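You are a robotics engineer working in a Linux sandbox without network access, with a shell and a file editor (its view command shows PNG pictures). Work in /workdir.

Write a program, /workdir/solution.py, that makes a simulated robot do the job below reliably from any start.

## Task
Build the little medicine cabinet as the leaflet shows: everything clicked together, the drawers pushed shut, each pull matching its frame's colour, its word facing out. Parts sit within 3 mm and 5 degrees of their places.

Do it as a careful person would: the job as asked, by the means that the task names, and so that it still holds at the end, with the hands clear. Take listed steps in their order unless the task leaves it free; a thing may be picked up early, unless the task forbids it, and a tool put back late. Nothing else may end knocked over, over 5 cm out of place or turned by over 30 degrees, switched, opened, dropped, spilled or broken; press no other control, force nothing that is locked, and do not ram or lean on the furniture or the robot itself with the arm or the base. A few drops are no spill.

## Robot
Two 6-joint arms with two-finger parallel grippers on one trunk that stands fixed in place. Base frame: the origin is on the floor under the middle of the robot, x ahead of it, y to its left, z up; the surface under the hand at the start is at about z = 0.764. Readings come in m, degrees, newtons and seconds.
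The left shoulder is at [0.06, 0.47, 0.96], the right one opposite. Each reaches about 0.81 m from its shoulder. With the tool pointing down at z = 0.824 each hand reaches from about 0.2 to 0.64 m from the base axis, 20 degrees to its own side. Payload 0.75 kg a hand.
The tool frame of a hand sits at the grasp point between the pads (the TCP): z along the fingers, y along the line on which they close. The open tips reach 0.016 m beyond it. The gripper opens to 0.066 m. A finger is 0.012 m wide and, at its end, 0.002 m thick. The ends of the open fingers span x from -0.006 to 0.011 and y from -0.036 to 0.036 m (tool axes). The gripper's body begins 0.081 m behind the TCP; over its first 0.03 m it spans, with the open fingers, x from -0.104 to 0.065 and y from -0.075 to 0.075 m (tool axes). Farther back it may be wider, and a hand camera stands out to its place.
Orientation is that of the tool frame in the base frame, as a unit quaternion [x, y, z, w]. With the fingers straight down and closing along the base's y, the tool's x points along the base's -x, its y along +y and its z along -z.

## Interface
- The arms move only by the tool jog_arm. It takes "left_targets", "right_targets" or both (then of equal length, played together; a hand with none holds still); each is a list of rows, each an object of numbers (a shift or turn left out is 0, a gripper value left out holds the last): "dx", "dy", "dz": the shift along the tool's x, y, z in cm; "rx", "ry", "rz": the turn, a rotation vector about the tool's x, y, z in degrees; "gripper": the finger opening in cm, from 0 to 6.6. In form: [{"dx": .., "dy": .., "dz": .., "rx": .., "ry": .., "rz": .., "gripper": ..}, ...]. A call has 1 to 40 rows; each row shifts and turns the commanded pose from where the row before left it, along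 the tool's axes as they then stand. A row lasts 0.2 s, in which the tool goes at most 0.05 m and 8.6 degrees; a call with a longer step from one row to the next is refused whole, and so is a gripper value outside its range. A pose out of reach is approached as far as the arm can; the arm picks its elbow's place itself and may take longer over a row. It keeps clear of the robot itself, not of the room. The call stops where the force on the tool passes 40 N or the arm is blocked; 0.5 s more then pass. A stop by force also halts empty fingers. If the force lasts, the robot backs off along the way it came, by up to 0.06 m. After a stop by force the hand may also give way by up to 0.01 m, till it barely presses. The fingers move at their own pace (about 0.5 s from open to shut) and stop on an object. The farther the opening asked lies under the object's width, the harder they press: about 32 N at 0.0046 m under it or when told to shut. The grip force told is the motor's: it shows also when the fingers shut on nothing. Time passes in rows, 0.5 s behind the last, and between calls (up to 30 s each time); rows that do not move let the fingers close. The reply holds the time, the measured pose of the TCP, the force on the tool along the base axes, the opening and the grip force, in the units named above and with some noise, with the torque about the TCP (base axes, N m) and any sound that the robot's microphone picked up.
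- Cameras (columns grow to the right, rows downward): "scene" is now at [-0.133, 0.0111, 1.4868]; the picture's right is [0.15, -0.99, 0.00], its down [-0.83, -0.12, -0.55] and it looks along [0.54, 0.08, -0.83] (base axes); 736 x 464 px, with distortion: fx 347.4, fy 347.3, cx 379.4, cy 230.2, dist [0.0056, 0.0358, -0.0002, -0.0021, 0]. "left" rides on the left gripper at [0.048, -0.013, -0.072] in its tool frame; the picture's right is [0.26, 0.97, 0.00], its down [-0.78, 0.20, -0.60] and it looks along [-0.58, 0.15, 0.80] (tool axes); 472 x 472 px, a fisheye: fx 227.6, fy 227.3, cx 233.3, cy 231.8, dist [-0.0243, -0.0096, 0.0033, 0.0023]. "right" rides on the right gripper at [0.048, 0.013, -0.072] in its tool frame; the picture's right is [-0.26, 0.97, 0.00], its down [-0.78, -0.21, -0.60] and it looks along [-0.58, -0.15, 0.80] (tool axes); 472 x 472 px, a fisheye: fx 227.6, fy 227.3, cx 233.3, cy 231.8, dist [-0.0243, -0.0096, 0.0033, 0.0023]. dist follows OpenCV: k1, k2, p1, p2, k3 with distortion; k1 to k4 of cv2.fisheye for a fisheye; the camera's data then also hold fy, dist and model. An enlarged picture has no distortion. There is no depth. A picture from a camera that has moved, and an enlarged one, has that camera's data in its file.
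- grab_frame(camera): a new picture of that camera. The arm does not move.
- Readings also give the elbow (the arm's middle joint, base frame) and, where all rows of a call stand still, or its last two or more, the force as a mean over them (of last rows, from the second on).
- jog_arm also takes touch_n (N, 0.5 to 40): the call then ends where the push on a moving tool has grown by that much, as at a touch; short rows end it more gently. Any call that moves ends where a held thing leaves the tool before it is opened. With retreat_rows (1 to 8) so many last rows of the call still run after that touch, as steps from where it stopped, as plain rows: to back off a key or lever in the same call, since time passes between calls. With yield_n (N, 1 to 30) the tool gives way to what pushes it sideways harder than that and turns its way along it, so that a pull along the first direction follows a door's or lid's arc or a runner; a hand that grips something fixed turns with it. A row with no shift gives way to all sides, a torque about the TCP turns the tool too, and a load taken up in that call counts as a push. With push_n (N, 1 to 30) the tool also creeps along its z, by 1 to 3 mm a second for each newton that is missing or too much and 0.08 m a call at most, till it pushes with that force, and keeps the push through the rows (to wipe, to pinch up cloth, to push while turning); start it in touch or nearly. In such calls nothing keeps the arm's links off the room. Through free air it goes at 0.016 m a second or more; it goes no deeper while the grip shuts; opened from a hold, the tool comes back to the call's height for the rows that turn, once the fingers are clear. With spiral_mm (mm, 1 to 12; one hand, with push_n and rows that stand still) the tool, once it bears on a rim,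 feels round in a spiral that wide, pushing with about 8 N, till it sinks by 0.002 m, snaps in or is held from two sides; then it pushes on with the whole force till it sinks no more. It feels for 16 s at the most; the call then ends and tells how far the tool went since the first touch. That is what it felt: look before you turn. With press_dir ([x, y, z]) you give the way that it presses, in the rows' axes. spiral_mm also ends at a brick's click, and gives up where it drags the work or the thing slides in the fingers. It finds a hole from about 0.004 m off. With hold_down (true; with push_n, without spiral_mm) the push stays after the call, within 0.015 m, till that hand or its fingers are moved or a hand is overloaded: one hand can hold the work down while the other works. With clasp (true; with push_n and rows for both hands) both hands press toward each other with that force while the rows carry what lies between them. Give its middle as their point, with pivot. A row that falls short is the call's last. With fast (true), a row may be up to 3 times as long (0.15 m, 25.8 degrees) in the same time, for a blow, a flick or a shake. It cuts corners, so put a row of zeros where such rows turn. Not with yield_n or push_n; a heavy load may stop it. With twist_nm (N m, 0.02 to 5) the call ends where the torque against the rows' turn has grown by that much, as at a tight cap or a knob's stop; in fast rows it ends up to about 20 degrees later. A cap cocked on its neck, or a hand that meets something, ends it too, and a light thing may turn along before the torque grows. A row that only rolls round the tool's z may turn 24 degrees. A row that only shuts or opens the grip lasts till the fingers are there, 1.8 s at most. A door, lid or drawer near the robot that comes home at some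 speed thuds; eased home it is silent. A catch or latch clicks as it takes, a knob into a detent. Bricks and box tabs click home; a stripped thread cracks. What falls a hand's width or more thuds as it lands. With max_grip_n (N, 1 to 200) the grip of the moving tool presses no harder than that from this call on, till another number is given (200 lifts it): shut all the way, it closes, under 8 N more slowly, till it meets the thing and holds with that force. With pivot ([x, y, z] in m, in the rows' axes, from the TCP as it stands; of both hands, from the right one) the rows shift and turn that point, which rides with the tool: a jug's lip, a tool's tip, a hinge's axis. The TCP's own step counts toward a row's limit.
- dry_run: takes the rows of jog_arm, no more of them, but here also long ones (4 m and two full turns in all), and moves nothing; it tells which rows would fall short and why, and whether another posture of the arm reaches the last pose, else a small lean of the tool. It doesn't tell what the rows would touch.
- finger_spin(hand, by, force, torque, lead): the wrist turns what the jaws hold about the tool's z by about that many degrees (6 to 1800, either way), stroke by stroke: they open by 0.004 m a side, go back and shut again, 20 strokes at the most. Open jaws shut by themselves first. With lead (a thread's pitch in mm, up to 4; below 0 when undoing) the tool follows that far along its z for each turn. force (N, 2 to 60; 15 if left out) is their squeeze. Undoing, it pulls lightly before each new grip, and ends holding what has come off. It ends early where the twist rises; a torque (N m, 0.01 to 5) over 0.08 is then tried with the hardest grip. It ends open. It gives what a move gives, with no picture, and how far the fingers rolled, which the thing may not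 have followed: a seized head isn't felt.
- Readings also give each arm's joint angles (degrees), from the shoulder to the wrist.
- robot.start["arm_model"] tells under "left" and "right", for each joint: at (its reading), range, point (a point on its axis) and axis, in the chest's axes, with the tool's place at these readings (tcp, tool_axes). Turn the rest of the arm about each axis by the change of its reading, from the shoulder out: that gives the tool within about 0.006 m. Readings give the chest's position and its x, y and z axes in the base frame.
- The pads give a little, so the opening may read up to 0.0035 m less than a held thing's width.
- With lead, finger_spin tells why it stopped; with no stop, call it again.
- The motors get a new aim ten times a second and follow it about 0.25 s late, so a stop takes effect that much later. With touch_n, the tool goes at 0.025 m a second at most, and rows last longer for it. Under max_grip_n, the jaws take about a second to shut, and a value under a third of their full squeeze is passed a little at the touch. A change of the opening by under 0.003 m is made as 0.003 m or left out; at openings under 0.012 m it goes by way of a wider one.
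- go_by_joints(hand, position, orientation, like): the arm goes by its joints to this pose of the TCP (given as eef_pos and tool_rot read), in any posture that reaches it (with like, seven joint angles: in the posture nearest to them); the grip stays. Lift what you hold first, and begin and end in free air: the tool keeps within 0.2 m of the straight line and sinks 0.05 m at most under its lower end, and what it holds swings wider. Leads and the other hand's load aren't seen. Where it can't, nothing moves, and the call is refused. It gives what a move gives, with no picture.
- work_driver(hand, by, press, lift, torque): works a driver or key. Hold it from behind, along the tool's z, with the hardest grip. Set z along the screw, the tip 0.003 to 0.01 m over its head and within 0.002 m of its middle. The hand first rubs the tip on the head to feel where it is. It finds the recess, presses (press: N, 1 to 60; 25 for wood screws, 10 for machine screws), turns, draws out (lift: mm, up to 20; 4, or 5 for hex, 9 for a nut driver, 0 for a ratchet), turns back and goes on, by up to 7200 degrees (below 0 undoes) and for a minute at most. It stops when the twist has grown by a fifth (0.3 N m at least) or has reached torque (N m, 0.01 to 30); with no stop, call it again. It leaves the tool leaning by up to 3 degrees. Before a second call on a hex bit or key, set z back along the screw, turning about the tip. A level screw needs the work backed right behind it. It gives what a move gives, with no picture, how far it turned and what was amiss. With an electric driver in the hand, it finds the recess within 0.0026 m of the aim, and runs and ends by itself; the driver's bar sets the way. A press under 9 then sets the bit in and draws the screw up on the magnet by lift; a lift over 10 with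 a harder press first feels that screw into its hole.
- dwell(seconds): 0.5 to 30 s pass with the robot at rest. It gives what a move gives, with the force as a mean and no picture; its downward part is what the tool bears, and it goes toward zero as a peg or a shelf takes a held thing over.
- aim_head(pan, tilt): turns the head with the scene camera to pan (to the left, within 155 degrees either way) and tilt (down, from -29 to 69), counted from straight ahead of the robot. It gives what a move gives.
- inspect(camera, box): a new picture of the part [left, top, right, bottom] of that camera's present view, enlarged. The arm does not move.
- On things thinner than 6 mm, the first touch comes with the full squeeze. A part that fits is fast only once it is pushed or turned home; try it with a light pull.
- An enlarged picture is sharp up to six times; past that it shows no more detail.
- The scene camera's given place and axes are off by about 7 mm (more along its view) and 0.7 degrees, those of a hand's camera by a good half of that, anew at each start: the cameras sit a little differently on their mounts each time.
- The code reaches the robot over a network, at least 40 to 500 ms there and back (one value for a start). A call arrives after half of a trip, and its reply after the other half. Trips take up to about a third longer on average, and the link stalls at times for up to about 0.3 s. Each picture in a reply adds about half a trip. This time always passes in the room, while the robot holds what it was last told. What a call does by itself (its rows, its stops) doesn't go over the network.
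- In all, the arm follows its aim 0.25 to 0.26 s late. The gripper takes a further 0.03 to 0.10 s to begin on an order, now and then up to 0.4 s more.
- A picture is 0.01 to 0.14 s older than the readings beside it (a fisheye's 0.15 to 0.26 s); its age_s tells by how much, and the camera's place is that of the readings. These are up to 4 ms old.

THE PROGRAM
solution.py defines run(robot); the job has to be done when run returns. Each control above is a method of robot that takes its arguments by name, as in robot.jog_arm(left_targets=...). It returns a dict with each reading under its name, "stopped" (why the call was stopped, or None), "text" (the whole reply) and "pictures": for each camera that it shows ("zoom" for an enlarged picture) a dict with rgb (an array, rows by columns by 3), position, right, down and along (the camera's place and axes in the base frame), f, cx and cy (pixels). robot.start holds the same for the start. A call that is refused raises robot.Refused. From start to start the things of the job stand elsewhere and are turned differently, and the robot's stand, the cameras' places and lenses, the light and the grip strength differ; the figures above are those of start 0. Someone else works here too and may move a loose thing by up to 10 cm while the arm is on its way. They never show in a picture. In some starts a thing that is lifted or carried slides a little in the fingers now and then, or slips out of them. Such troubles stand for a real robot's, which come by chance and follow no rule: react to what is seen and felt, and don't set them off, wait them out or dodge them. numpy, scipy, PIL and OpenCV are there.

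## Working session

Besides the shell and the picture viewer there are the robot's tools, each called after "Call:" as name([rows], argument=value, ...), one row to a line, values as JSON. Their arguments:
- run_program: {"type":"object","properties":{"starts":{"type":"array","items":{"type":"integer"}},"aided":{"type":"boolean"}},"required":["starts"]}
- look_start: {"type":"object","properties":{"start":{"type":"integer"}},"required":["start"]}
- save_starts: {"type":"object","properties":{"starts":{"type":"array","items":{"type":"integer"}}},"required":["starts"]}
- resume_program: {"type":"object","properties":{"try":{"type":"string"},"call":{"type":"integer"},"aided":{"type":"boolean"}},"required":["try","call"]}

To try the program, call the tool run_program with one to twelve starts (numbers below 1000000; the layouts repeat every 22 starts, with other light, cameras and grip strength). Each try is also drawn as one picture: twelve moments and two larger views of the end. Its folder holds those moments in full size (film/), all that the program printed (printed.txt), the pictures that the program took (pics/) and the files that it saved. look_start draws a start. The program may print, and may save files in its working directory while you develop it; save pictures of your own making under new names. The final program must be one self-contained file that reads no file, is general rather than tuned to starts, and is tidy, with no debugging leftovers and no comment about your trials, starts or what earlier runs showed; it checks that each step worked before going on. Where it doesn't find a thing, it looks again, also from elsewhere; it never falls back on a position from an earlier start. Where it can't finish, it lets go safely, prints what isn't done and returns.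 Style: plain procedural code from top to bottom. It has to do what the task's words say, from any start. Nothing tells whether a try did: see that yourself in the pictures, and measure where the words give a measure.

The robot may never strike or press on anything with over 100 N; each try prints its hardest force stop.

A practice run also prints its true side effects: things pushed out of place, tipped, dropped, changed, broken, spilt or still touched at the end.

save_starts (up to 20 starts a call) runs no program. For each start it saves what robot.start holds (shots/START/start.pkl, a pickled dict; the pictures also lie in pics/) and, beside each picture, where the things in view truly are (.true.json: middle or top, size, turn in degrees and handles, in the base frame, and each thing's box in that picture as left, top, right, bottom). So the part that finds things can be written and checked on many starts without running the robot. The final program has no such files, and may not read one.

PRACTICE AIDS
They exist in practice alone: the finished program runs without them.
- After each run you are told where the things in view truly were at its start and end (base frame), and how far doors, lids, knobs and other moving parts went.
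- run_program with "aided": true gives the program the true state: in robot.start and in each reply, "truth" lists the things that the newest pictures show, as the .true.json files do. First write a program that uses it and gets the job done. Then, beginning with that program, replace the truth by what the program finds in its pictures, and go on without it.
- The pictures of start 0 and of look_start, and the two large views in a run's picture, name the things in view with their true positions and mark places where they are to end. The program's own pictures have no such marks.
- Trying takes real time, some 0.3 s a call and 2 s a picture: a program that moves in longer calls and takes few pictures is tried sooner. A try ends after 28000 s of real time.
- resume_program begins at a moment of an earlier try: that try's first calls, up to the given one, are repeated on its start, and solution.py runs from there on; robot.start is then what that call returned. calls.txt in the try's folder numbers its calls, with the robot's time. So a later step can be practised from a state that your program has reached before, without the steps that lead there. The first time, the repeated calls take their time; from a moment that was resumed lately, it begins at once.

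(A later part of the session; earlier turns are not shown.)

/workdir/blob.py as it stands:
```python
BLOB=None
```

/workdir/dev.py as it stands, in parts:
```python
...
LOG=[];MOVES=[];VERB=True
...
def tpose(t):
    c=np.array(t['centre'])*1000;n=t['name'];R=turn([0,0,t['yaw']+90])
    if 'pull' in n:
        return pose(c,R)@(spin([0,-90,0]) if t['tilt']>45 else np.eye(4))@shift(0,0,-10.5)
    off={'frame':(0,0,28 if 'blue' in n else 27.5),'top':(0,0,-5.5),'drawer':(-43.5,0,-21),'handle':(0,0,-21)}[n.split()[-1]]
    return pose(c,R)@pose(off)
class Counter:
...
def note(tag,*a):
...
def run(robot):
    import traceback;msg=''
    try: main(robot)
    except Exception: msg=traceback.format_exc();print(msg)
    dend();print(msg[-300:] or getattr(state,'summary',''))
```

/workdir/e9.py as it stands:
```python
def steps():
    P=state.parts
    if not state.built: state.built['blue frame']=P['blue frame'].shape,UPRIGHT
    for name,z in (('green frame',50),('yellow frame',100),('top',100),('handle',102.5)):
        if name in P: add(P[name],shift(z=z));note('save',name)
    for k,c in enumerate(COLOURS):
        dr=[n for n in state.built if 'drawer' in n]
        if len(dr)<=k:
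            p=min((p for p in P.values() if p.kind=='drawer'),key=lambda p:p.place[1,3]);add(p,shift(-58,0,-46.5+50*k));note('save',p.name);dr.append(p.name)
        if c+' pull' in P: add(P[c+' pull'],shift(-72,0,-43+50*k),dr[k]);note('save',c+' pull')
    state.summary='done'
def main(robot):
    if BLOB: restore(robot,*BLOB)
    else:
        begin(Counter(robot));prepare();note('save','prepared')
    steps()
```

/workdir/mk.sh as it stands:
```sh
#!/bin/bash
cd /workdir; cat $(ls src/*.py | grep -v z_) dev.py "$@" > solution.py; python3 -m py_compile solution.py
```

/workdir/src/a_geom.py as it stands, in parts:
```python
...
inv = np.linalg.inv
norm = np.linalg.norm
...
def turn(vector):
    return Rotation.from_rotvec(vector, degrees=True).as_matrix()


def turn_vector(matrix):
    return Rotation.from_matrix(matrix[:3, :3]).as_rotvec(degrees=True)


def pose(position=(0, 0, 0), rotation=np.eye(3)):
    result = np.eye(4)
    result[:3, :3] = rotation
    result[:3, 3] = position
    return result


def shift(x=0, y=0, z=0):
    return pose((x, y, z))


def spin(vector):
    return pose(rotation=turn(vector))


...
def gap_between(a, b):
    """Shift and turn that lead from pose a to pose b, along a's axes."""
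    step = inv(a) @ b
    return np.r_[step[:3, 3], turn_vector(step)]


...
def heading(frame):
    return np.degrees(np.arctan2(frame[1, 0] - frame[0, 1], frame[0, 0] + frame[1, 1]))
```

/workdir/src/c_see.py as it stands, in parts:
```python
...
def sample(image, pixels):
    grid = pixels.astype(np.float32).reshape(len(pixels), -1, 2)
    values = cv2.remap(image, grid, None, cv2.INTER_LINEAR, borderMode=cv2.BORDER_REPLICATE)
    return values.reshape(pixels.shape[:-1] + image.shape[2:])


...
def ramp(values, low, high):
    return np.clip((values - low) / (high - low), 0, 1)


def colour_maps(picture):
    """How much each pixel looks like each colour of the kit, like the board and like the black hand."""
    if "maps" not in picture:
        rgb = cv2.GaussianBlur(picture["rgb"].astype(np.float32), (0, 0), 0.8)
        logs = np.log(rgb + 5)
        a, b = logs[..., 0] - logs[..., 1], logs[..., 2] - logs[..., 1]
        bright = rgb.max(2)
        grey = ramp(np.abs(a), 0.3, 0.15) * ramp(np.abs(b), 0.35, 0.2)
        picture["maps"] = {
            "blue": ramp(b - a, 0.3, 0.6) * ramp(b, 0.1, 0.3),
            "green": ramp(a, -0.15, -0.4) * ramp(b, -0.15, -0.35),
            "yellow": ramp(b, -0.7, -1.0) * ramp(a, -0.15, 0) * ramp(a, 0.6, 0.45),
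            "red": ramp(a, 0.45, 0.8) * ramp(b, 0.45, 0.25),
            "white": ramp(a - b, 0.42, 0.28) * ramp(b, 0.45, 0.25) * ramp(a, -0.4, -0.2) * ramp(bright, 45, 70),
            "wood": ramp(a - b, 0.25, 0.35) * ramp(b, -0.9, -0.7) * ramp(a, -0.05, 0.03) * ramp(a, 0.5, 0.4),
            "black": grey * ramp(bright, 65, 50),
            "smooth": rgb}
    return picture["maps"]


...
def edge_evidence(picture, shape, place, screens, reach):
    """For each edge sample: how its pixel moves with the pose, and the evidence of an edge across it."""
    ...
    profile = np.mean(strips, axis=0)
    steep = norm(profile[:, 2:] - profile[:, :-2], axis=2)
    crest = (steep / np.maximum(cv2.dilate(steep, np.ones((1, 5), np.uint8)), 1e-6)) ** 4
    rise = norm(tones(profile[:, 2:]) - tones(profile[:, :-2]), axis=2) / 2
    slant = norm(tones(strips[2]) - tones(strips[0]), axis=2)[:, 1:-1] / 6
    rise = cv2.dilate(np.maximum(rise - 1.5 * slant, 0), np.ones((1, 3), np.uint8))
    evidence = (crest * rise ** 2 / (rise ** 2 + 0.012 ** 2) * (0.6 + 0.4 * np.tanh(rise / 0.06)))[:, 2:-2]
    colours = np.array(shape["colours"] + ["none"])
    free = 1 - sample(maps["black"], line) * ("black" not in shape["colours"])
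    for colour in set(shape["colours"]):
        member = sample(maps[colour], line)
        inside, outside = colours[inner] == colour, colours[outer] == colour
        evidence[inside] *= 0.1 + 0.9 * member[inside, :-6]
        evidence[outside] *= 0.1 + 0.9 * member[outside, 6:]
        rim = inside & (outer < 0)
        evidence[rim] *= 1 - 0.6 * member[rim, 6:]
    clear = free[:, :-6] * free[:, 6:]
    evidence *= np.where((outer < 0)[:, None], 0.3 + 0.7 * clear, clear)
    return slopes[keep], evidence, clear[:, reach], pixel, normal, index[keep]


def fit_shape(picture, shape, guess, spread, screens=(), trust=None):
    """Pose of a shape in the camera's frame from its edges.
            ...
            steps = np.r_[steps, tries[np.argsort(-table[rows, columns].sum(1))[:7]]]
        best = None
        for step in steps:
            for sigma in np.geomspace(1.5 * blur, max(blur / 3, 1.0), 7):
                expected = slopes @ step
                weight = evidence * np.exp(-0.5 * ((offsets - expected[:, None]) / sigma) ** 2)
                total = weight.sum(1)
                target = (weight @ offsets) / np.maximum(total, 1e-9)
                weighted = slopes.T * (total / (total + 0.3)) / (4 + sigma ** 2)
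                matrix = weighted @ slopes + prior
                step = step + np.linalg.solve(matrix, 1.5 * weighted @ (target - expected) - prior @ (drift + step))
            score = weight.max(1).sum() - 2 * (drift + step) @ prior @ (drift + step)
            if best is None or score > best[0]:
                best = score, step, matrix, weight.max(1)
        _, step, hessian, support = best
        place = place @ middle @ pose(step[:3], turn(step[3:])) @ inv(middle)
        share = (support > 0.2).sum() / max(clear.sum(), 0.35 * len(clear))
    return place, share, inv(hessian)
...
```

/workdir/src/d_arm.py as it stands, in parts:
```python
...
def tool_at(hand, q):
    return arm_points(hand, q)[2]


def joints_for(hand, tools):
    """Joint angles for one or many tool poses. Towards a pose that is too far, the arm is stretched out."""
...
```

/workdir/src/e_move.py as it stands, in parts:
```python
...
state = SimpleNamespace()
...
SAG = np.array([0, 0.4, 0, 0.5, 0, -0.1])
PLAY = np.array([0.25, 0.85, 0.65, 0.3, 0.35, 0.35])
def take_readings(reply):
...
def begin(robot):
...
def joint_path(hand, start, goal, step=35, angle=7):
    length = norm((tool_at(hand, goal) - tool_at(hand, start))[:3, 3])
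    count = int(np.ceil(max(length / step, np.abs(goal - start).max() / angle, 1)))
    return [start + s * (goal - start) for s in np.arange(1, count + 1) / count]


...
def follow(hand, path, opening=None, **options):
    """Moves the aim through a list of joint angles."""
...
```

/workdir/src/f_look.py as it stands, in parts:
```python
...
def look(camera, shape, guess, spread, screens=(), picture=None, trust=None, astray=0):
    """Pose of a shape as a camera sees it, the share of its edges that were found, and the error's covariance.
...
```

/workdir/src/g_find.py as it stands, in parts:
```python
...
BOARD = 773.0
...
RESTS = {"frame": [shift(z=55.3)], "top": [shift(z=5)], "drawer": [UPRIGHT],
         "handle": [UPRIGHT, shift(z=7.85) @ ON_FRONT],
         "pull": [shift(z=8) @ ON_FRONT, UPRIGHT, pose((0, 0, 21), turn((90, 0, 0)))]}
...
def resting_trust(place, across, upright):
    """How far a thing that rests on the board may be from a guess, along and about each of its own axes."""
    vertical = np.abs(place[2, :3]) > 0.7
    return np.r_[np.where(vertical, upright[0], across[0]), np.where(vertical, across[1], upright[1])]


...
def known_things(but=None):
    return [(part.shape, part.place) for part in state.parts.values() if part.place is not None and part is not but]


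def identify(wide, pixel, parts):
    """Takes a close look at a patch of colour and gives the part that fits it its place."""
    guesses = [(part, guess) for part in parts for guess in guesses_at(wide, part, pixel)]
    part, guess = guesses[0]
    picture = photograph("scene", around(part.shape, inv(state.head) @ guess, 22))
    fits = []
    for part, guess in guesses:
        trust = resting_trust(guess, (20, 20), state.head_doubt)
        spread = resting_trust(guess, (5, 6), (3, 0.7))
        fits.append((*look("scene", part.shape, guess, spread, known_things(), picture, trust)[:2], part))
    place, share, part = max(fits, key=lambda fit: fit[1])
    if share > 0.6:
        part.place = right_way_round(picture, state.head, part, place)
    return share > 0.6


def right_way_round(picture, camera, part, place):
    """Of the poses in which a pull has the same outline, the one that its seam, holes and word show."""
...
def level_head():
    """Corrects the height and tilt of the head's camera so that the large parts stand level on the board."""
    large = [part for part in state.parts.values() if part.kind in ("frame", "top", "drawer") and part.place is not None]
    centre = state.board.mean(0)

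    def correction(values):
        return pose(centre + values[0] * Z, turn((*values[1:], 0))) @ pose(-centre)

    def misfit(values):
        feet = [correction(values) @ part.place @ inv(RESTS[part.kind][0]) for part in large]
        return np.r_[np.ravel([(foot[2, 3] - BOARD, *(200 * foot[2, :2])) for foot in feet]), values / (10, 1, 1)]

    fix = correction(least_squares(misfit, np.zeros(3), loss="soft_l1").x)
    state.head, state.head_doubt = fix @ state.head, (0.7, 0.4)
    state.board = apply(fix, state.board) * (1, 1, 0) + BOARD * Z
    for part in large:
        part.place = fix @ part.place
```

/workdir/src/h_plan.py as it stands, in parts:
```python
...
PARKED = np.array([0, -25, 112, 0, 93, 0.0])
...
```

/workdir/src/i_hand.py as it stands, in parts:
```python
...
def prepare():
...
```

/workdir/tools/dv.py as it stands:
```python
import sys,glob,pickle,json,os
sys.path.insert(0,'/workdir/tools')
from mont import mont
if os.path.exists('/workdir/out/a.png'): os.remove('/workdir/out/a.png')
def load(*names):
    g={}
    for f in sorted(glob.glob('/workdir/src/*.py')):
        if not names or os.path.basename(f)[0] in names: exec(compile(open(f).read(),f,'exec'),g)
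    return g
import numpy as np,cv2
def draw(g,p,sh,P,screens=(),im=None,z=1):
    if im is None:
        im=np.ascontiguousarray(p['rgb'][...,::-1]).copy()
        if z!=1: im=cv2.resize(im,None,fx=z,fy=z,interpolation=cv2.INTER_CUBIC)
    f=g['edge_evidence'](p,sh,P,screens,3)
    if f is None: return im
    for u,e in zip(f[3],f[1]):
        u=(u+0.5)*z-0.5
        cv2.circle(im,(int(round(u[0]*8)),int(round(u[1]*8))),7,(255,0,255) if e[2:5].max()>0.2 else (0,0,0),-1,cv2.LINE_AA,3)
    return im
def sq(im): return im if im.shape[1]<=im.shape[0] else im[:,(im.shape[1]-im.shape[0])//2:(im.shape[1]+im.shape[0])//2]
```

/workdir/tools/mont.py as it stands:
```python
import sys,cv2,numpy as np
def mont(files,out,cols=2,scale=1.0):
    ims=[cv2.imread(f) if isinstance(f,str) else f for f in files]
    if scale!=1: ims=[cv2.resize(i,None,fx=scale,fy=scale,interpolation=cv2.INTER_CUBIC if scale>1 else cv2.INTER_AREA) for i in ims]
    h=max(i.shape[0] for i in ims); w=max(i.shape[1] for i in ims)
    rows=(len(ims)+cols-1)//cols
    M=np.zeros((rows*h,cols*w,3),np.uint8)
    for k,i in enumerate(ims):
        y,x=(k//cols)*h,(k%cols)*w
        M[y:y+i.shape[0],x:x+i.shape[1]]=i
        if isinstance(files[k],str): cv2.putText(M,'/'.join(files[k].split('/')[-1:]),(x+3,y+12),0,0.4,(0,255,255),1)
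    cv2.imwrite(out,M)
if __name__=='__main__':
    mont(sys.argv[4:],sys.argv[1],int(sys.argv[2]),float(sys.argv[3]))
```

View /workdir/out/a.png

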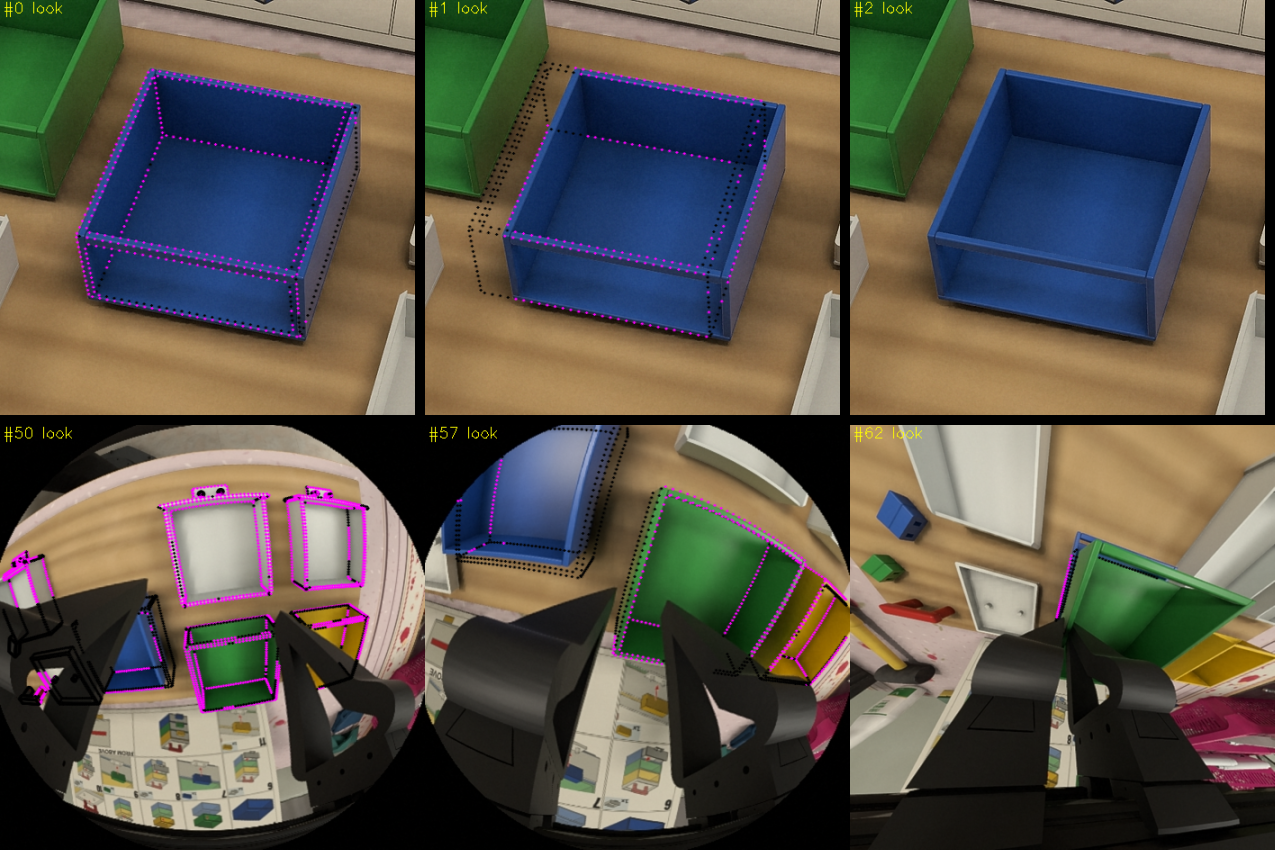

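```bash
cd /workdir; cat > /tmp/d2.py <<'E'
import sys;sys.path.insert(0,'tools')
from dv import *
g=load();exec(open('dev.py').read(),g);globals().update({k:v for k,v in g.items() if not k.startswith('__')})
L=pickle.load(open('runs/014_start3/log.pkl','rb'));r=L[0];p=r['p'];sh=r['shape']
guess=r['place']@inv(pose((13.6,5.7,-14.2),turn((-1,-1.8,-.5))))
for sp,tr_ in (((5,5,3,.7,.7,6),(20,20,8,1,1,20)),((2,2,2,.7,.7,2),(20,20,8,1,1,20)),((1,1,1,.7,.7,1),(20,20,8,1,1,20))):
    P,s,c=fit_shape(p,sh,guess,sp,(),tr_);print(s,gap_between(guess,P),edge_evidence(p,sh,P,(),3)[1][:,2:5].max(1).sum())
    if s>0.85: G=P
cv2.imwrite('out/a.png',np.hstack([sq(draw(g,p,sh,guess)),sq(draw(g,p,sh,P))]))
E
python3 /tmp/d2.py
```

```text
0.8069812512715085 [ 13.59   5.7  -14.19  -1.    -1.8   -0.5 ] 301.41406
0.7673290153086001 [ 2.05 -0.39 -0.42  0.02 -0.78  0.16] 309.8906
0.7673290153086001 [ 2.05 -0.39 -0.42  0.02 -0.78  0.16] 309.91702
```

View /workdir/out/a.png

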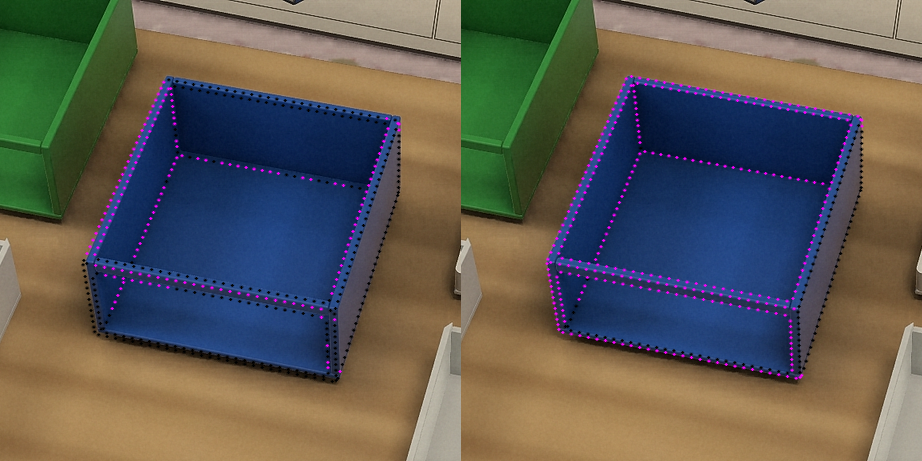

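```bash
cd /workdir; python3 - <<'E'
s=open('src/c_see.py').read()
s=s.replace('''        evidence[inside] *= 0.1 + 0.9 * member[inside, :-6]
        evidence[outside] *= 0.1 + 0.9 * member[outside, 6:]
        rim = inside & (outer < 0)
        evidence[rim] *= 1 - 0.6 * member[rim, 6:]
''','''        unlike = np.max([seen_as[other] * (0.5 if other == "white" else 1) for other in seen_as if other != colour], 0)
        possible = 0.1 + 0.9 * np.maximum(seen_as[colour], 0.8 * (1 - unlike))
        evidence[inside] *= possible[inside, :-6]
        evidence[outside] *= possible[outside, 6:]
        rim = inside & (outer < 0)
        evidence[rim] *= 1 - (0.6 if colour == "white" else 0.85) * seen_as[colour][rim, 6:]
''').replace('''        member = sample(maps[colour], line)
''','').replace('''    free = 1 - sample(maps["black"], line) * ("black" not in shape["colours"])
''','''    seen_as = {colour: sample(values, line) for colour, values in maps.items() if colour != "smooth"}
    free = 1 - seen_as["black"] * ("black" not in shape["colours"])
''').replace('''"blue": ramp(b - a, 0.3, 0.6) * ramp(b, 0.1, 0.3),''','''"blue": ramp(b - a, 0.25, 0.55) * ramp(b, 0.1, 0.3),''')
s=s.replace('''                weighted = slopes.T * (total / (total + 0.3)) / (4 + sigma ** 2)
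''','''                weighted = slopes.T * (total / (total + 0.3)) / (4 + sigma ** 2 + (sigma - 1) ** 2 * len(rows) / 30)
''')
open('src/c_see.py','w').write(s)
s=open('src/g_find.py').read()
s=s.replace('''        part.place = right_way_round(picture, state.head, part, place)
''','''        part.place, part.picture = right_way_round(picture, state.head, part, place), picture
''')
s=s.replace('''    for part in large:
        part.place = fix @ part.place
''','''    for part in large:
        foot = fix @ part.place @ inv(RESTS[part.kind][0])
        ray = (foot - state.head)[:3, 3]
        guess = pose(foot[:3, 3] + ray * (BOARD - foot[2, 3]) / ray[2], turn(heading(foot) * Z)) @ RESTS[part.kind][0]
        trust = resting_trust(guess, (20, 20), state.head_doubt)
        part.place = look("scene", part.shape, guess, resting_trust(guess, (3, 2), (1, 0.4)), known_things(part), part.picture, trust)[0]
        part.picture = None
''')
open('src/g_find.py','w').write(s)
E
python3 /tmp/d2.py; cat > e10.py <<'E'
def main(robot):
    begin(Counter(robot));prepare();note('save','prepared')
    T=[t for t in LOG[0]['truth'] if t['name'].split()[-1] in('frame','top','drawer','handle','pull')]
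    T=[t for r in LOG for t in r['truth'] or [] if t['name'].split()[-1] in('frame','top','drawer','handle','pull')]
    for p in state.parts.values():
        if p.place is None: print('#',p.name,None);continue
        t=min(T,key=lambda t:norm((tpose(t)-p.place)[:3,3]));print('#',p.name,(p.place-tpose(t))[:3,3],turn_vector(p.place@inv(tpose(t))))
E
sed -i 's/^    except Exception: msg=traceback.format_exc();print(msg)$/    except Exception: msg=traceback.format_exc();print(msg)/; s/dend();print(msg\[-300:\] or getattr/dend();print(msg[-200:] or getattr/; s/print(. .\*1500)/print(chr(10)*1500)/' dev.py; tail -8 dev.py; ./mk.sh e10.py
```

```text
0.9436662583164143 [ 1.81 -0.51 -0.13  0.03 -0.76  0.18] 337.34888
0.9436702819774665 [ 1.81 -0.51 -0.13  0.03 -0.76  0.18] 337.34192
0.9436702819774665 [ 1.81 -0.51 -0.13  0.03 -0.76  0.18] 337.342
    for p in state.lens.values(): p['rgb']=np.zeros(p['rgb'],np.uint8)
def dend():
    _pk.dump(LOG,open('log.pkl','wb'));_pk.dump(MOVES,open('moves.pkl','wb'));_pk.dump(SAVES,open('saves.pkl','wb'));print(chr(10)*1500)
def run(robot):
    import traceback;msg=''
    try: main(robot)
    except Exception: msg=traceback.format_exc();print(msg)
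    dend();print(msg[-200:] or getattr(state,'summary',''))
```

Call:
run_program(starts=[6], aided=true)

```text
start 6: the program ran to its end; ended at 85 s after 39 calls; force stops 0; side effects: none; picture: runs/015_start6/film.png
truly, at the start (base frame, m): blue drawer frame middle [0.439, 0.227, 0.801], turned -90.0 degrees; small drawer middle [0.335, 0.522, 0.794], turned -90.0 degrees; small drawer middle [0.334, 0.377, 0.794], turned -90.0 degrees; small drawer middle [0.282, 0.052, 0.794], turned -172.0 degrees; green drawer frame middle [0.499, 0.377, 0.8], turned -90.0 degrees; yellow drawer frame middle [0.499, 0.522, 0.8], turned -90.0 degrees; cabinet top middle [0.439, 0.079, 0.783], turned 177.0 degrees; carrying handle middle [0.533, -0.063, 0.794], turned -90.0 degrees; blue drawer pull middle [0.323, -0.132, 0.781], turned 25.0 degrees; green drawer pull middle [0.397, -0.074, 0.781], turned -153.0 degrees; yellow drawer pull middle [0.491, -0.08, 0.781], turned -61.0 degrees; medicine cabinet kit board middle [0.409, 0.227, 0.768], turned -90.0 degrees; medicine cabinet leaflet middle [0.701, 0.185, 0.897], turned -92.0 degrees
truly, at the end (base frame, m): blue drawer frame middle [0.439, 0.227, 0.801], turned -90.0 degrees; small drawer middle [0.335, 0.522, 0.794], turned -90.0 degrees; small drawer middle [0.334, 0.377, 0.794], turned -90.0 degrees; small drawer middle [0.282, 0.052, 0.794], turned -172.0 degrees; green drawer frame middle [0.499, 0.377, 0.8], turned -90.0 degrees; yellow drawer frame middle [0.499, 0.522, 0.8], turned -90.0 degrees; cabinet top middle [0.439, 0.079, 0.783], turned 177.0 degrees; carrying handle middle [0.533, -0.063, 0.794], turned -90.0 degrees; blue drawer pull middle [0.323, -0.132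, 0.781], turned 25.0 degrees; green drawer pull middle [0.397, -0.074, 0.781], turned -153.0 degrees; yellow drawer pull middle [0.491, -0.08, 0.781], turned -61.0 degrees; yellow t-shirt middle [0.376, -0.428, 0.775], its own corners (two of the hem, then the upper outer ends) [[0.486, -0.4, 0.777], [0.485, -0.475, 0.772], [0.406, -0.494, 0.773], [0.406, -0.364, 0.775]], the middle of its top edge [0.488, -0.423, 0.773], 29% lying open; right tool box catch middle [0.638, -0.427, 0.896], turned to 0.0 degrees (shut 0.0, open 100.0); medicine cabinet kit board middle [0.409, 0.227, 0.768], turned -90.0 degrees
truly, parts that move: right tool box catch turns from 0 (shut) to 100 (open) degrees: 0 at the start, 0 to 0 on the way, 0 at the end
  3.1  -0.5   0.7  -0.1]
  . errors right [-0.16 -0.66  0.64 -0.79  0.32 -2.17 -3.72 -2.17  0.01] shift [ 1.2   0.55 -0.19 -0.18 -0.74 -0.14]
  . travel right 18 0.0
  ~right blue/green/red/white/yellow #63 0.80 [13.9  2.7 -4.7  0.2 -0.8  0.1]
  . errors right [-0.2  -0.18 -0.17 -0.4   1.13 -2.17 -3.9  -2.32  0.28] shift [-0.85  0.68 -0.2  -0.61  0.13  0.09]
  . travel right 26 0.0
== prepared call 39 t=84
# blue frame [-4.08 -5.37 -0.88] [ 0.   -0.01 -0.25]
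# green frame [-4.   -5.89  0.46] [-0.14  0.08 -0.31]
# yellow frame [-3.17 -5.81  0.24] [ 0.06  0.14 -0.15]
# top [-4.33 -5.47  0.75] [   0.29    0.6  -179.86]
# handle [-5.08 -5.97 -0.43] [-0.13 -0.03 -0.29]
# first drawer [-4.13 -5.19 -0.05] [-0.22 -0.19 -0.33]
# second drawer [-3.86 -5.02  0.26] [ 0.06 -0.11 -0.36]
# third drawer [-3.33 -4.73  0.06] [ 0.1  -0.12 -0.36]
# blue pull [-5.05 -4.71 -0.38] [ 0.08  0.18 -0.14]
# green pull [-4.95 -5.86 -0.17] [-0.33  0.16 -0.98]
# yellow pull [-5.1  -5.14 -0.07] [ 0.21 -0.16  1.05]
```

```bash
cd /workdir; sed -i "s/print(chr(10)\*1500)/print(' '*1500+'.')/" dev.py; ./mk.sh blob.py e9.py
```

```text
(no output)
```

Call:
run_program(starts=[3], aided=true)

```text
start 3: the program ran to its end; ended at 126 s after 73 calls; force stops 0; side effects: none; picture: runs/016_start3/film.png
truly, at the start (base frame, m): blue drawer frame middle [0.445, 0.22, 0.801], turned -90.0 degrees; small drawer middle [0.34, 0.515, 0.794], turned -90.0 degrees; small drawer middle [0.34, 0.37, 0.794], turned -90.0 degrees; small drawer middle [0.34, 0.07, 0.794], turned -90.0 degrees; green drawer frame middle [0.505, 0.37, 0.8], turned -90.0 degrees; yellow drawer frame middle [0.505, 0.515, 0.8], turned -90.0 degrees; cabinet top middle [0.505, 0.07, 0.783], turned -90.0 degrees; carrying handle middle [0.54, -0.07, 0.794], turned -90.0 degrees; blue drawer pull middle [0.419, -0.043, 0.781], turned -48.0 degrees; green drawer pull middle [0.487, -0.108, 0.781], turned -54.0 degrees; yellow drawer pull middle [0.283, -0.094, 0.781], turned 108.0 degrees; medicine cabinet kit board middle [0.415, 0.22, 0.768], turned -90.0 degrees; medicine cabinet leaflet middle [0.703, 0.21, 0.897], turned -92.0 degrees
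truly, at the end (base frame, m): blue drawer frame middle [0.444, 0.224, 0.801], turned -93.0 degrees; small drawer middle [0.34, 0.515, 0.794], turned -90.0 degrees; small drawer middle [0.34, 0.37, 0.794], turned -90.0 degrees; small drawer middle [0.34, 0.07, 0.794], turned -90.0 degrees; green drawer frame middle [0.444, 0.224, 0.853], turned -93.0 degrees; yellow drawer frame middle [0.505, 0.515, 0.8], turned -90.0 degrees; cabinet top middle [0.505, 0.07, 0.783], turned -90.0 degrees; carrying handle middle [0.54, -0.07, 0.794], turned -90.0 degrees; blue drawer pull middle [0.419, -0.043, 0.781], turned -48.0 degrees; green drawer pull middle [0.487, -0.108, 0.781], turned -54.0 degrees; yellow drawer pull middle [0.283, -0.094, 0.781], turned 108.0 degrees; medicine cabinet kit board middle [0.415, 0.22, 0.768], turned -90.0 degrees; medicine cabinet leaflet middle [0.703, 0.21, 0.897], turned -92.0 degrees; yellow t-shirt middle [0.377, -0.427, 0.775], its own corners (two of the hem, then the upper outer ends) [[0.486, -0.4, 0.777], [0.485, -0.475, 0.772], [0.406, -0.494, 0.773], [0.406, -0.364, 0.775]], the middle of its top edge [0.488, -0.423, 0.773], 29% lying open; right tool box catch middle [0.638, -0.427, 0.896], turned to 0.0 degrees (shut 0.0, open 100.0)
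truly, parts that move: right tool box catch turns from 0 (shut) to 100 (open) degrees: 0 at the start, 0 to 0 on the way, 0 at the end
e "solution.py", line 1400, in add
    press_from_above(part)
    ~~~~~~~~~~~~~~~~^^^^^^
  File "solution.py", line 1345, in press_from_above
    hover(hand, target, 75 * Z, 0)
    ~~~~~^^^^^^^^^^^^^^^^^^^^^^^^^
  File "solution.py", line 1165, in hover
    travel(hand, np.clip(joints_to(hand, pose(way) @ target), LOW, HIGH), opening)
    ~~~~~~^^^^^^^^^^^^^^^^^^^^^^^^^^^^^^^^^^^^^^^^^^^^^^^^^^^^^^^^^^^^^^^^^^^^^^^^
  File "solution.py", line 997, in travel
    follow(hand, best[1][1:], opening)
    ~~~~~~^^^^^^^^^^^^^^^^^^^^^^^^^^^^
  File "solution.py", line 579, in follow
    raise Stuck(f"the {hand} arm was stopped: {reply['stopped']}")
<run_path>.Stuck: the left arm was stopped: stopped in row 4 (left hand): the held thing left the tool; the commanded pose is now the measured one

                                                                                                                                                                                                                                                                                                                                                                                                                                                                                                                                                                                                                                                                                                                                                                                                                                                                                                                                                                                                                                                                                                                                                                                                                                                                                                                                                                                                                                                                                                                           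                                 .
k(f"the {hand} arm was stopped: {reply['stopped']}")
<run_path>.Stuck: the left arm was stopped: stopped in row 4 (left hand): the held thing left the tool; the commanded pose is now the measured one
```

```bash
cd /workdir; cat > tools/p.sh <<'E'
#!/bin/bash
# p.sh RUN 'from-pattern' [nlines] [exclude-regex]
d=$(ls -d runs/$1* | head -1); awk "/$2/{f=1} f" $d/printed.txt | grep -v "^ *\.\?$" | grep -v "${4:-^zzz}" | grep -v "^    [a-z~ ]*[~^]\|^  File" | sed 's/  */ /g; s/\[ /[/g; s/ \]/]/g; s/drawer frame/fr/' | cut -c1-170 | head -${3:-100}
E
chmod +x tools/p.sh; tools/p.sh 016 "== prepared" 70 "travel\|true yellow"
```

```text
== prepared call 39 t=81
 . plan green frame 1 0.14 10 [('left', [518, 318, 822], [-17, 34, 86, -1, 60, -18]), ('left', [459, 168, 872], [-36, 33, 77, -1, 70, -37])]
 ~left green/yellow #64 0.82 [-1.9 -2.8 1.8 -0.1 0.2 -0.1]
 . errors left [-0.53 0.24 -0.13 1.81 -1.53 0.05 5.03 0.58 1.06] shift [0.68 1.91 -0.78 0.13 -0.09 -0.1]
 ~left green #65 0.92 [0.3 0.1 0.2 -0. 0.3 0.3]
 . arrive [-1.8 -3.16 -2.22 0.5 0.93 -0.07] dq [-0.1 0.52 -0.47 -0.89 0.66 0.27] [1 -1 -1 1 1 -1]
 . arrive [-0.36 -1.1 0.58 0.19 -0.45 0.3] dq [-0.13 -0.34 0.5 -0.04 -0.64 0.2] [1 -1 -1 1 1 -1]
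 . gap 3.0
 ~left green #66 0.87 [-0.6 -0. -0.1 -0.4 -0.8 -0.4]
 . grip [-0.25 0.08 0.44 -0.11 0.57 -0.12]
 ~left blue/red/white/yellow #67 0.79 [1.2 -4.9 0.8 -0.2 -0.1 0.1]
 . errors left [-0.56 0.34 -0.23 1.77 -1.35 0.07 5.73 1.42 1.13] shift [-0.23 0.64 0.29 -0.08 0.17 0.04]
 ~left green #68 0.84 [-0.2 0.2 -0.7 -0.3 0.1 0.2]
 ~left blue #69 0.93 [0. 1.4 0.4 -0.6 0.1 -0.7]
 . sight left [0.1 1.86 0.44 -0.58 0.07 -0.7] [6.32 1.63 5.96 1.11 1.55 1.01]
 ~scene green #70 0.97 [-0.4 -0.6 -1.3 0.2 0.1 -0.1]
 ~scene blue #71 0.94 [0.4 0.2 1.4 0. -0.3 0.2]
 . sight scene [0.18 0.16 1.43 0.01 -0.3 0.17] [1.83 0.71 2.16 0.38 0.45 0.31]
 . arrive [-1.89 -1.09 -2.37 -0.34 0.37 -0.07] dq [-0.25 0.34 -0.12 0.04 0.28 -0.33] [1 -1 -1 -1 1 1]
 ~left green #72 0.85 [-0. 0.1 -0.2 -0. -0. -0.]
 ~left blue #73 0.95 [0. 5.4 0.6 0.1 0. -0.1]
 . sight left [0.01 5.34 0.64 0.1 0.01 -0.09] [6.32 2.67 5.99 1.57 1.55 1.21]
 ~scene green #74 0.96 [-0.2 -0.7 -1.2 0.2 0.3 -0.1]
 ~scene blue #75 0.79 [-0.6 -0.7 -0.3 0. 0.3 -0.1]
 . sight scene [-0.34 -0.72 -0.3 0.01 0.34 -0.1] [2. 0.76 2.39 0.4 0.49 0.32]
 . miss [-2.86 -1.13 1.03 -0.18 0.04 0.2]
 true blue fr [0.444, 0.219, 0.801] -90.0 0
 true green fr [0.444, 0.219, 0.855] -90.0 1
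 . arrive [0.82 -1.53 1.7 0.4 -0.19 -0.21] dq [0. -0.08 -0.22 -0.22 -0.1 -0.14] [1 -1 -1 -1 1 1]
 ~left green #76 0.84 [0. -0. 0.1 -0. -0.2 0.]
 ~left blue #77 0.96 [-3.1 4.1 0.8 0. -0.1 -0.2]
 . sight left [-3.18 4.07 0.8 0.02 -0.09 -0.17] [1.75 2.66 5.95 1.55 1.55 0.7]
 ~scene green #78 0.96 [-0.2 -0.8 -1. 0.3 0.2 -0.1]
 ~scene blue #79 0.81 [-1.3 -1. 2.7 -0.4 0.4 0.2]
 . sight scene [-0.95 -0.6 2.75 -0.41 0.44 0.21] [1.97 0.74 2.33 0.39 0.46 0.31]
 . miss [2.59 -0.94 -0.8 -0.47 -0.81 0.1]
 true blue fr [0.444, 0.219, 0.802] -90.0 1
 true green fr [0.448, 0.219, 0.856] -90.0 0
 . arrive [-0.48 1.55 -2.03 -0.12 0.22 0.12] dq [0.12 0.04 0.34 -0.04 -0.14 0.25] [1 -1 -1 -1 1 1]
 ~left green #80 0.86 [-0. -0. -0. -0. 0. -0.]
 ~left blue #81 0.97 [0. 2.4 -0.1 0.5 0. -0.]
 . sight left [0. 1.99 -0.07 0.5 0. -0.04] [6.32 1.59 5.96 1.07 1.56 1.06]
 ~scene green #82 0.96 [-0.4 -0.8 -0.9 0.3 0.2 -0.2]
 ~scene blue #83 0.92 [-0.2 -0.4 -1.8 -0.5 -1. 0.2]
 . sight scene [-1.08 0.07 -1.83 -0.5 -0.97 0.16] [1.96 0.72 2.33 0.38 0.48 0.31]
 . miss [-0.4 0.89 2.57 0.25 0.99 -0.23]
 true blue fr [0.443, 0.22, 0.801] -90.0 0
 true green fr [0.445, 0.222, 0.857] -90.0 1
 . went on [-0.23 -0.6 -1.71 0.23 0.53 -0.26] [-1.3 0.8 9.]
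 . arrive [1.64 -0.54 0.41 0. -0.15 0.14] dq [0.03 0.21 -0.45 0.1 0.12 0.14] [1 -1 -1 -1 1 1]
 ~left green #84 0.83 [-0.2 -0.1 0.3 0.5 -0.4 -0.]
 ~left blue #85 0.94 [-2.1 -0. 1.3 -1.3 0.1 -0.]
 . sight left [-2.08 1.12 1.29 -1.33 0.07 -0.02] [1.82 1.57 5.86 1.05 1.54 0.68]
 ~scene green #86 0.96 [-0.3 -1.1 -0.8 0.3 0.4 0.]
 ~scene blue #87 0.90 [0.6 -0.9 1.7 -0.3 0.7 0.1]
 . sight scene [1.2 -0.61 1.7 -0.29 0.66 0.12] [1.96 0.72 2.32 0.39 0.46 0.31]
 . miss [2.51 0.46 -1.72 0.79 -1.15 -0.19]
 true blue fr [0.444, 0.219, 0.802] -90.0 1
 true green fr [0.447, 0.22, 0.857] -90.0 1
 . arrive [-1.17 0.24 -1.51 -0.02 0.34 -0.09] dq [0.02 0.09 0.16 -0.2 0.04 -0.01] [1 -1 -1 -1 1 1]
 ~left green #88 0.85 [0. 0.1 -0.3 -0.2 0.1 -0.]
 ~left blue #89 0.89 [0. 0.2 0.4 -0.6 0. -0.2]
 . sight left [0.03 0.73 0.36 -0.57 0.02 -0.2] [6.32 1.59 5.95 1.08 1.56 1.1]
 ~scene green #90 0.97 [-0.1 -0.9 -1.1 0.1 0.2 -0.]
 ~scene blue #91 0.89 [0.8 0.4 -2.9 0.1 -0. 0.1]
 . sight scene [0.78 0.36 -2.94 0.07 -0.01 0.1] [2. 0.74 2.35 0.39 0.49 0.31]
 . miss [-1.14 0.07 1.6 -0.22 0.52 0.04]
 true blue fr [0.444, 0.219, 0.801] -90.0 0
 true green fr [0.443, 0.219, 0.858] -90.0 1
 . went on [-0.85 -0.78 -4.02 -0.46 0.18 0.12] [1.2 -0.5 4.3]
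```

```bash
cd /workdir; cat > e11.py <<'E'
def main(robot):
    begin(Counter(robot));h='left';rng=np.random.default_rng(1)
    follow('right',joint_path('right',state.aim['right'],PARKED))
    q0=np.array([-40,15,100,20,55,-50.])
    follow(h,joint_path(h,state.aim[h],q0))
    s=np.array([1,-1,-1,1,1,1.])
    follow(h,[q0-2*s,q0-2*s,q0-s,q0]);
    print('ramp')
    for k in range(14):
        follow(h,[state.aim[h]+0.06*s]);print(np.round((state.joints[h]-q0)*s,2),state.force[h])
    take_readings(state.robot.dwell(seconds=3));print('dwell',np.round((state.joints[h]-q0)*s,2))
    T0=tool_at(h,q0)
    def prof(name,goal):
        run=joints_for(h,shift(z=12)@tool_at(h,goal))-goal;side=np.where(run<0,-1,1);aim=goal-SAG-side*PLAY
        pre=[aim+run+side*(2*PLAY+.3)]*1
        if name=='A': p=pre+joint_path(h,pre[-1],aim+run,angle=.8)+[aim+run*f for f in(.67,.33,0,0)]
        if name=='B': p=pre+joint_path(h,pre[-1],aim+run,angle=.8)+[aim+run*f for f in(.75,.55,.4,.28,.18,.11,.06,.03,.01,0,0)]
        if name=='C':
            r=side*np.maximum(abs(run),0.8);p=[aim+r+side*(2*PLAY+.3)]*2+[aim+r*f for f in np.linspace(1.3,0,14)]+[aim]
        if name=='D':
            c=goal-SAG;p=[c+run,c+run]+[c+(-1)**(k//2)*side*(PLAY*1.25+.15)*(1-k/24) for k in range(24)]+[c]
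        if name=='E':
            r=side*np.maximum(abs(run),0.8);p=[aim+r+side*(2*PLAY+.3)]*2+[aim+r]*3+[aim]*3
        follow(h,p);return state.joints[h]-goal,(tool_at(h,state.joints[h])-tool_at(h,goal))[:3,3]
    for name in 'ABCDE':
        R=[prof(name,joints_for(h,pose(rng.uniform(-2,2,3))@T0@spin(rng.uniform(-.5,.5,3)))) for _ in range(8)]
        dq=np.array([r[0] for r in R]);dx=np.array([r[1] for r in R]);print(name,'mean',dq.mean(0),'sd',dq.std(0),'xyz sd',dx.std(0))
E
./mk.sh e11.py
```

```text
(no output)
```

Call:
run_program(starts=[3], aided=true)

```text
start 3: the program ran to its end; ended at 167 s after 58 calls; force stops 0; side effects: none; picture: runs/017_start3/film.png
truly, at the start (base frame, m): blue drawer frame middle [0.445, 0.22, 0.801], turned -90.0 degrees; small drawer middle [0.34, 0.515, 0.794], turned -90.0 degrees; small drawer middle [0.34, 0.37, 0.794], turned -90.0 degrees; small drawer middle [0.34, 0.07, 0.794], turned -90.0 degrees; green drawer frame middle [0.505, 0.37, 0.8], turned -90.0 degrees; yellow drawer frame middle [0.505, 0.515, 0.8], turned -90.0 degrees; cabinet top middle [0.505, 0.07, 0.783], turned -90.0 degrees; carrying handle middle [0.54, -0.07, 0.794], turned -90.0 degrees; blue drawer pull middle [0.419, -0.043, 0.781], turned -48.0 degrees; green drawer pull middle [0.487, -0.108, 0.781], turned -54.0 degrees; yellow drawer pull middle [0.283, -0.094, 0.781], turned 108.0 degrees; medicine cabinet kit board middle [0.415, 0.22, 0.768], turned -90.0 degrees; medicine cabinet leaflet middle [0.703, 0.21, 0.897], turned -92.0 degrees
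truly, at the end (base frame, m): blue drawer frame middle [0.445, 0.22, 0.801], turned -90.0 degrees; small drawer middle [0.34, 0.515, 0.794], turned -90.0 degrees; small drawer middle [0.34, 0.37, 0.794], turned -90.0 degrees; small drawer middle [0.34, 0.07, 0.794], turned -90.0 degrees; green drawer frame middle [0.505, 0.37, 0.8], turned -90.0 degrees; yellow drawer frame middle [0.505, 0.515, 0.8], turned -90.0 degrees; cabinet top middle [0.505, 0.07, 0.783], turned -90.0 degrees; carrying handle middle [0.54, -0.07, 0.794], turned -90.0 degrees; blue drawer pull middle [0.419, -0.043, 0.781], turned -48.0 degrees; green drawer pull middle [0.487, -0.108, 0.781], turned -54.0 degrees; yellow drawer pull middle [0.283, -0.094, 0.781], turned 108.0 degrees; medicine cabinet kit board middle [0.415, 0.22, 0.768], turned -90.0 degrees; medicine cabinet leaflet middle [0.703, 0.21, 0.897], turned -92.0 degrees; yellow t-shirt middle [0.377, -0.427, 0.775], its own corners (two of the hem, then the upper outer ends) [[0.486, -0.4, 0.777], [0.485, -0.475, 0.772], [0.406, -0.494, 0.773], [0.406, -0.364, 0.775]], the middle of its top edge [0.488, -0.423, 0.773], 29% lying open; right tool box catch middle [0.638, -0.427, 0.896], turned to 0.0 degrees (shut 0.0, open 100.0)
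truly, parts that move: right tool box catch turns from 0 (shut) to 100 (open) degrees: 0 at the start, 0 to 0 on the way, 0 at the end
-0.85  0.48  0.42  0.63  0.41] [ 0.8 -0.8 -3.3]
[ 0.36 -0.72  0.55  0.46  0.7   0.56] [ 1.9 -1.8 -3.5]
[ 0.42 -0.6   0.58  0.42  0.84  0.57] [ 0.  -0.6 -4.5]
[ 0.49 -0.61  0.66  0.57  0.86  0.82] [ 2.4 -1.3 -2.7]
[ 0.53 -0.64  0.82  0.54  0.99  0.79] [ 0.3 -0.8 -4.1]
[ 0.6  -0.6   1.06  0.46  1.24  0.98] [ 1.2 -0.2 -3.5]
[ 0.62 -0.36  1.03  0.63  1.24  1.07] [ 0.8 -0.2 -2.8]
[ 0.69 -0.27  1.04  0.7   1.24  1.11] [ 2.7 -2.1 -2.6]
dwell [ 0.71 -0.13  1.1   0.66  1.26  1.19]
A mean [-0.06  0.11 -0.04 -0.2   0.33 -0.11] sd [0.13 0.09 0.13 0.06 0.15 0.17] xyz sd [0.64 0.83 0.38]
B mean [-0.09 -0.09  0.24 -0.31  0.14  0.03] sd [0.12 0.1  0.1  0.15 0.16 0.12] xyz sd [0.62 0.93 0.44]
C mean [ 0.08  0.17  0.04 -0.23  0.01 -0.19] sd [0.1  0.18 0.11 0.1  0.17 0.21] xyz sd [0.73 0.57 0.96]
D mean [ 0.24  0.11 -0.19 -0.37 -0.1  -0.02] sd [0.08 0.09 0.03 0.11 0.18 0.2 ] xyz sd [0.44 0.66 0.68]
E mean [ 0.17  0.3  -0.16 -0.34 -0.09  0.07] sd [0.14 0.14 0.21 0.09 0.2  0.14] xyz sd [0.85 1.09 0.87]
                                                                                                                                                                                                                                                                                                                                                                                                                                                                                                                                                                                                                                                                                                                                                                                                                                                                                                                                                                                                                                                                                                                                                                                                                                                                                                                   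                                                                                                                                                                                                                                         .
```

```bash
cd /workdir; tools/p.sh 017 ramp 30
```

```text
ramp
[-0.27 -1.26 0.01 -0.01 0.17 -0.19] [0.5 -0.6 -4.6]
[0.01 -1.1 0.1 0.01 0.26 0.02] [0.1 -2.1 -4.]
[0.02 -1.1 0.17 0.17 0.32 0.09] [1. -1.2 -3.3]
[0.01 -0.96 0.22 0.25 0.43 0.08] [1.2 0. -4.4]
[0.12 -0.94 0.24 0.23 0.43 0.2] [0.7 0.1 -4.2]
[0.21 -0.93 0.5 0.24 0.75 0.37] [0.5 -0.7 -4.4]
[0.23 -0.85 0.48 0.42 0.63 0.41] [0.8 -0.8 -3.3]
[0.36 -0.72 0.55 0.46 0.7 0.56] [1.9 -1.8 -3.5]
[0.42 -0.6 0.58 0.42 0.84 0.57] [0. -0.6 -4.5]
[0.49 -0.61 0.66 0.57 0.86 0.82] [2.4 -1.3 -2.7]
[0.53 -0.64 0.82 0.54 0.99 0.79] [0.3 -0.8 -4.1]
[0.6 -0.6 1.06 0.46 1.24 0.98] [1.2 -0.2 -3.5]
[0.62 -0.36 1.03 0.63 1.24 1.07] [0.8 -0.2 -2.8]
[0.69 -0.27 1.04 0.7 1.24 1.11] [2.7 -2.1 -2.6]
dwell [0.71 -0.13 1.1 0.66 1.26 1.19]
A mean [-0.06 0.11 -0.04 -0.2 0.33 -0.11] sd [0.13 0.09 0.13 0.06 0.15 0.17] xyz sd [0.64 0.83 0.38]
B mean [-0.09 -0.09 0.24 -0.31 0.14 0.03] sd [0.12 0.1 0.1 0.15 0.16 0.12] xyz sd [0.62 0.93 0.44]
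C mean [0.08 0.17 0.04 -0.23 0.01 -0.19] sd [0.1 0.18 0.11 0.1 0.17 0.21] xyz sd [0.73 0.57 0.96]
D mean [0.24 0.11 -0.19 -0.37 -0.1 -0.02] sd [0.08 0.09 0.03 0.11 0.18 0.2] xyz sd [0.44 0.66 0.68]
E mean [0.17 0.3 -0.16 -0.34 -0.09 0.07] sd [0.14 0.14 0.21 0.09 0.2 0.14] xyz sd [0.85 1.09 0.87]
```

```bash
cd /workdir; tools/p.sh 016 "went on .-0.85" 12; tail -8 runs/016_start3/calls.txt | cut -c1-200; python3 -c "
import pickle,numpy as np
np.set_printoptions(precision=2,suppress=True)
for m in pickle.load(open('runs/016_start3/moves.pkl','rb'))[-5:]: print(m['n'],len(m['aims']),m['aims'][-1],m['q'],m['gap'],m['F'])
s=pickle.load(open('shots/3/start.pkl','rb'));print(s['left_tool_rot'],s['left_eef_pos'],s['pictures']['left']['right'],s['pictures']['left']['position'],s['left_joint angles'])"
```

```text
 . went on [-0.85 -0.78 -4.02 -0.46 0.18 0.12] [1.2 -0.5 4.3]
 true blue fr [0.443, 0.219, 0.801] -90.0 0
 true green fr [0.443, 0.219, 0.853] -90.0 0
 true yellow fr [0.505, 0.515, 0.8] -90.0 0
 . fingertip left 0.2 [-31 29 88 -1 63 -2]
 . travel left 8 0.0
 ! call 73 stopped in row 4 (left hand): the held thing left the tool; the commanded pose is now the measured one
Traceback (most recent call last):
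66 114.3 s inspect
67 117.2 s jog_arm
68 117.3 s inspect
69 117.6 s inspect
70 119.5 s jog_arm
71 121.4 s jog_arm
72 123.6 s jog_arm
73 126.1 s jog_arm
67 11 [-36.92  33.51  75.97  -2.68  73.55 -37.58] [-36.73  33.56  75.12  -2.77  74.06 -37.4 ] 3.0 [0.  0.6 1.3]
70 6 [-36.92  34.04  76.58  -2.69  72.41 -37.55] [-36.79  33.8   75.78  -2.77  72.75 -37.52] 3.0 [ 1.2 -0.5  4.3]
71 2 [-36.92  34.04  76.58  -2.69  72.41 -37.55] [-36.81  33.85  75.74  -2.67  72.81 -37.58] 24.1 [ 1.7 -0.9  0.4]
72 9 [-36.87  31.62  72.78  -2.66  78.62 -37.6 ] [-36.75  32.93  73.32  -2.72  78.36 -37.7 ] 24.1 [ 0.7 -1.  -3.1]
73 8 [-31.93  24.13  82.25  -1.77  74.86  -2.57] [-34.7   29.16  77.21  -2.01  76.88 -20.17] 0.0 [ 3.8 -2.6  0.7]
[0.001, 1.0, 0.003, -0.007] [0.3795, 0.302, 1.0328] [-0.25  0.97  0.01] [0.33 0.29 1.11] [27.7, 1.1, 0.0, 93.9, 0.1, 85.9, 27.6]
```

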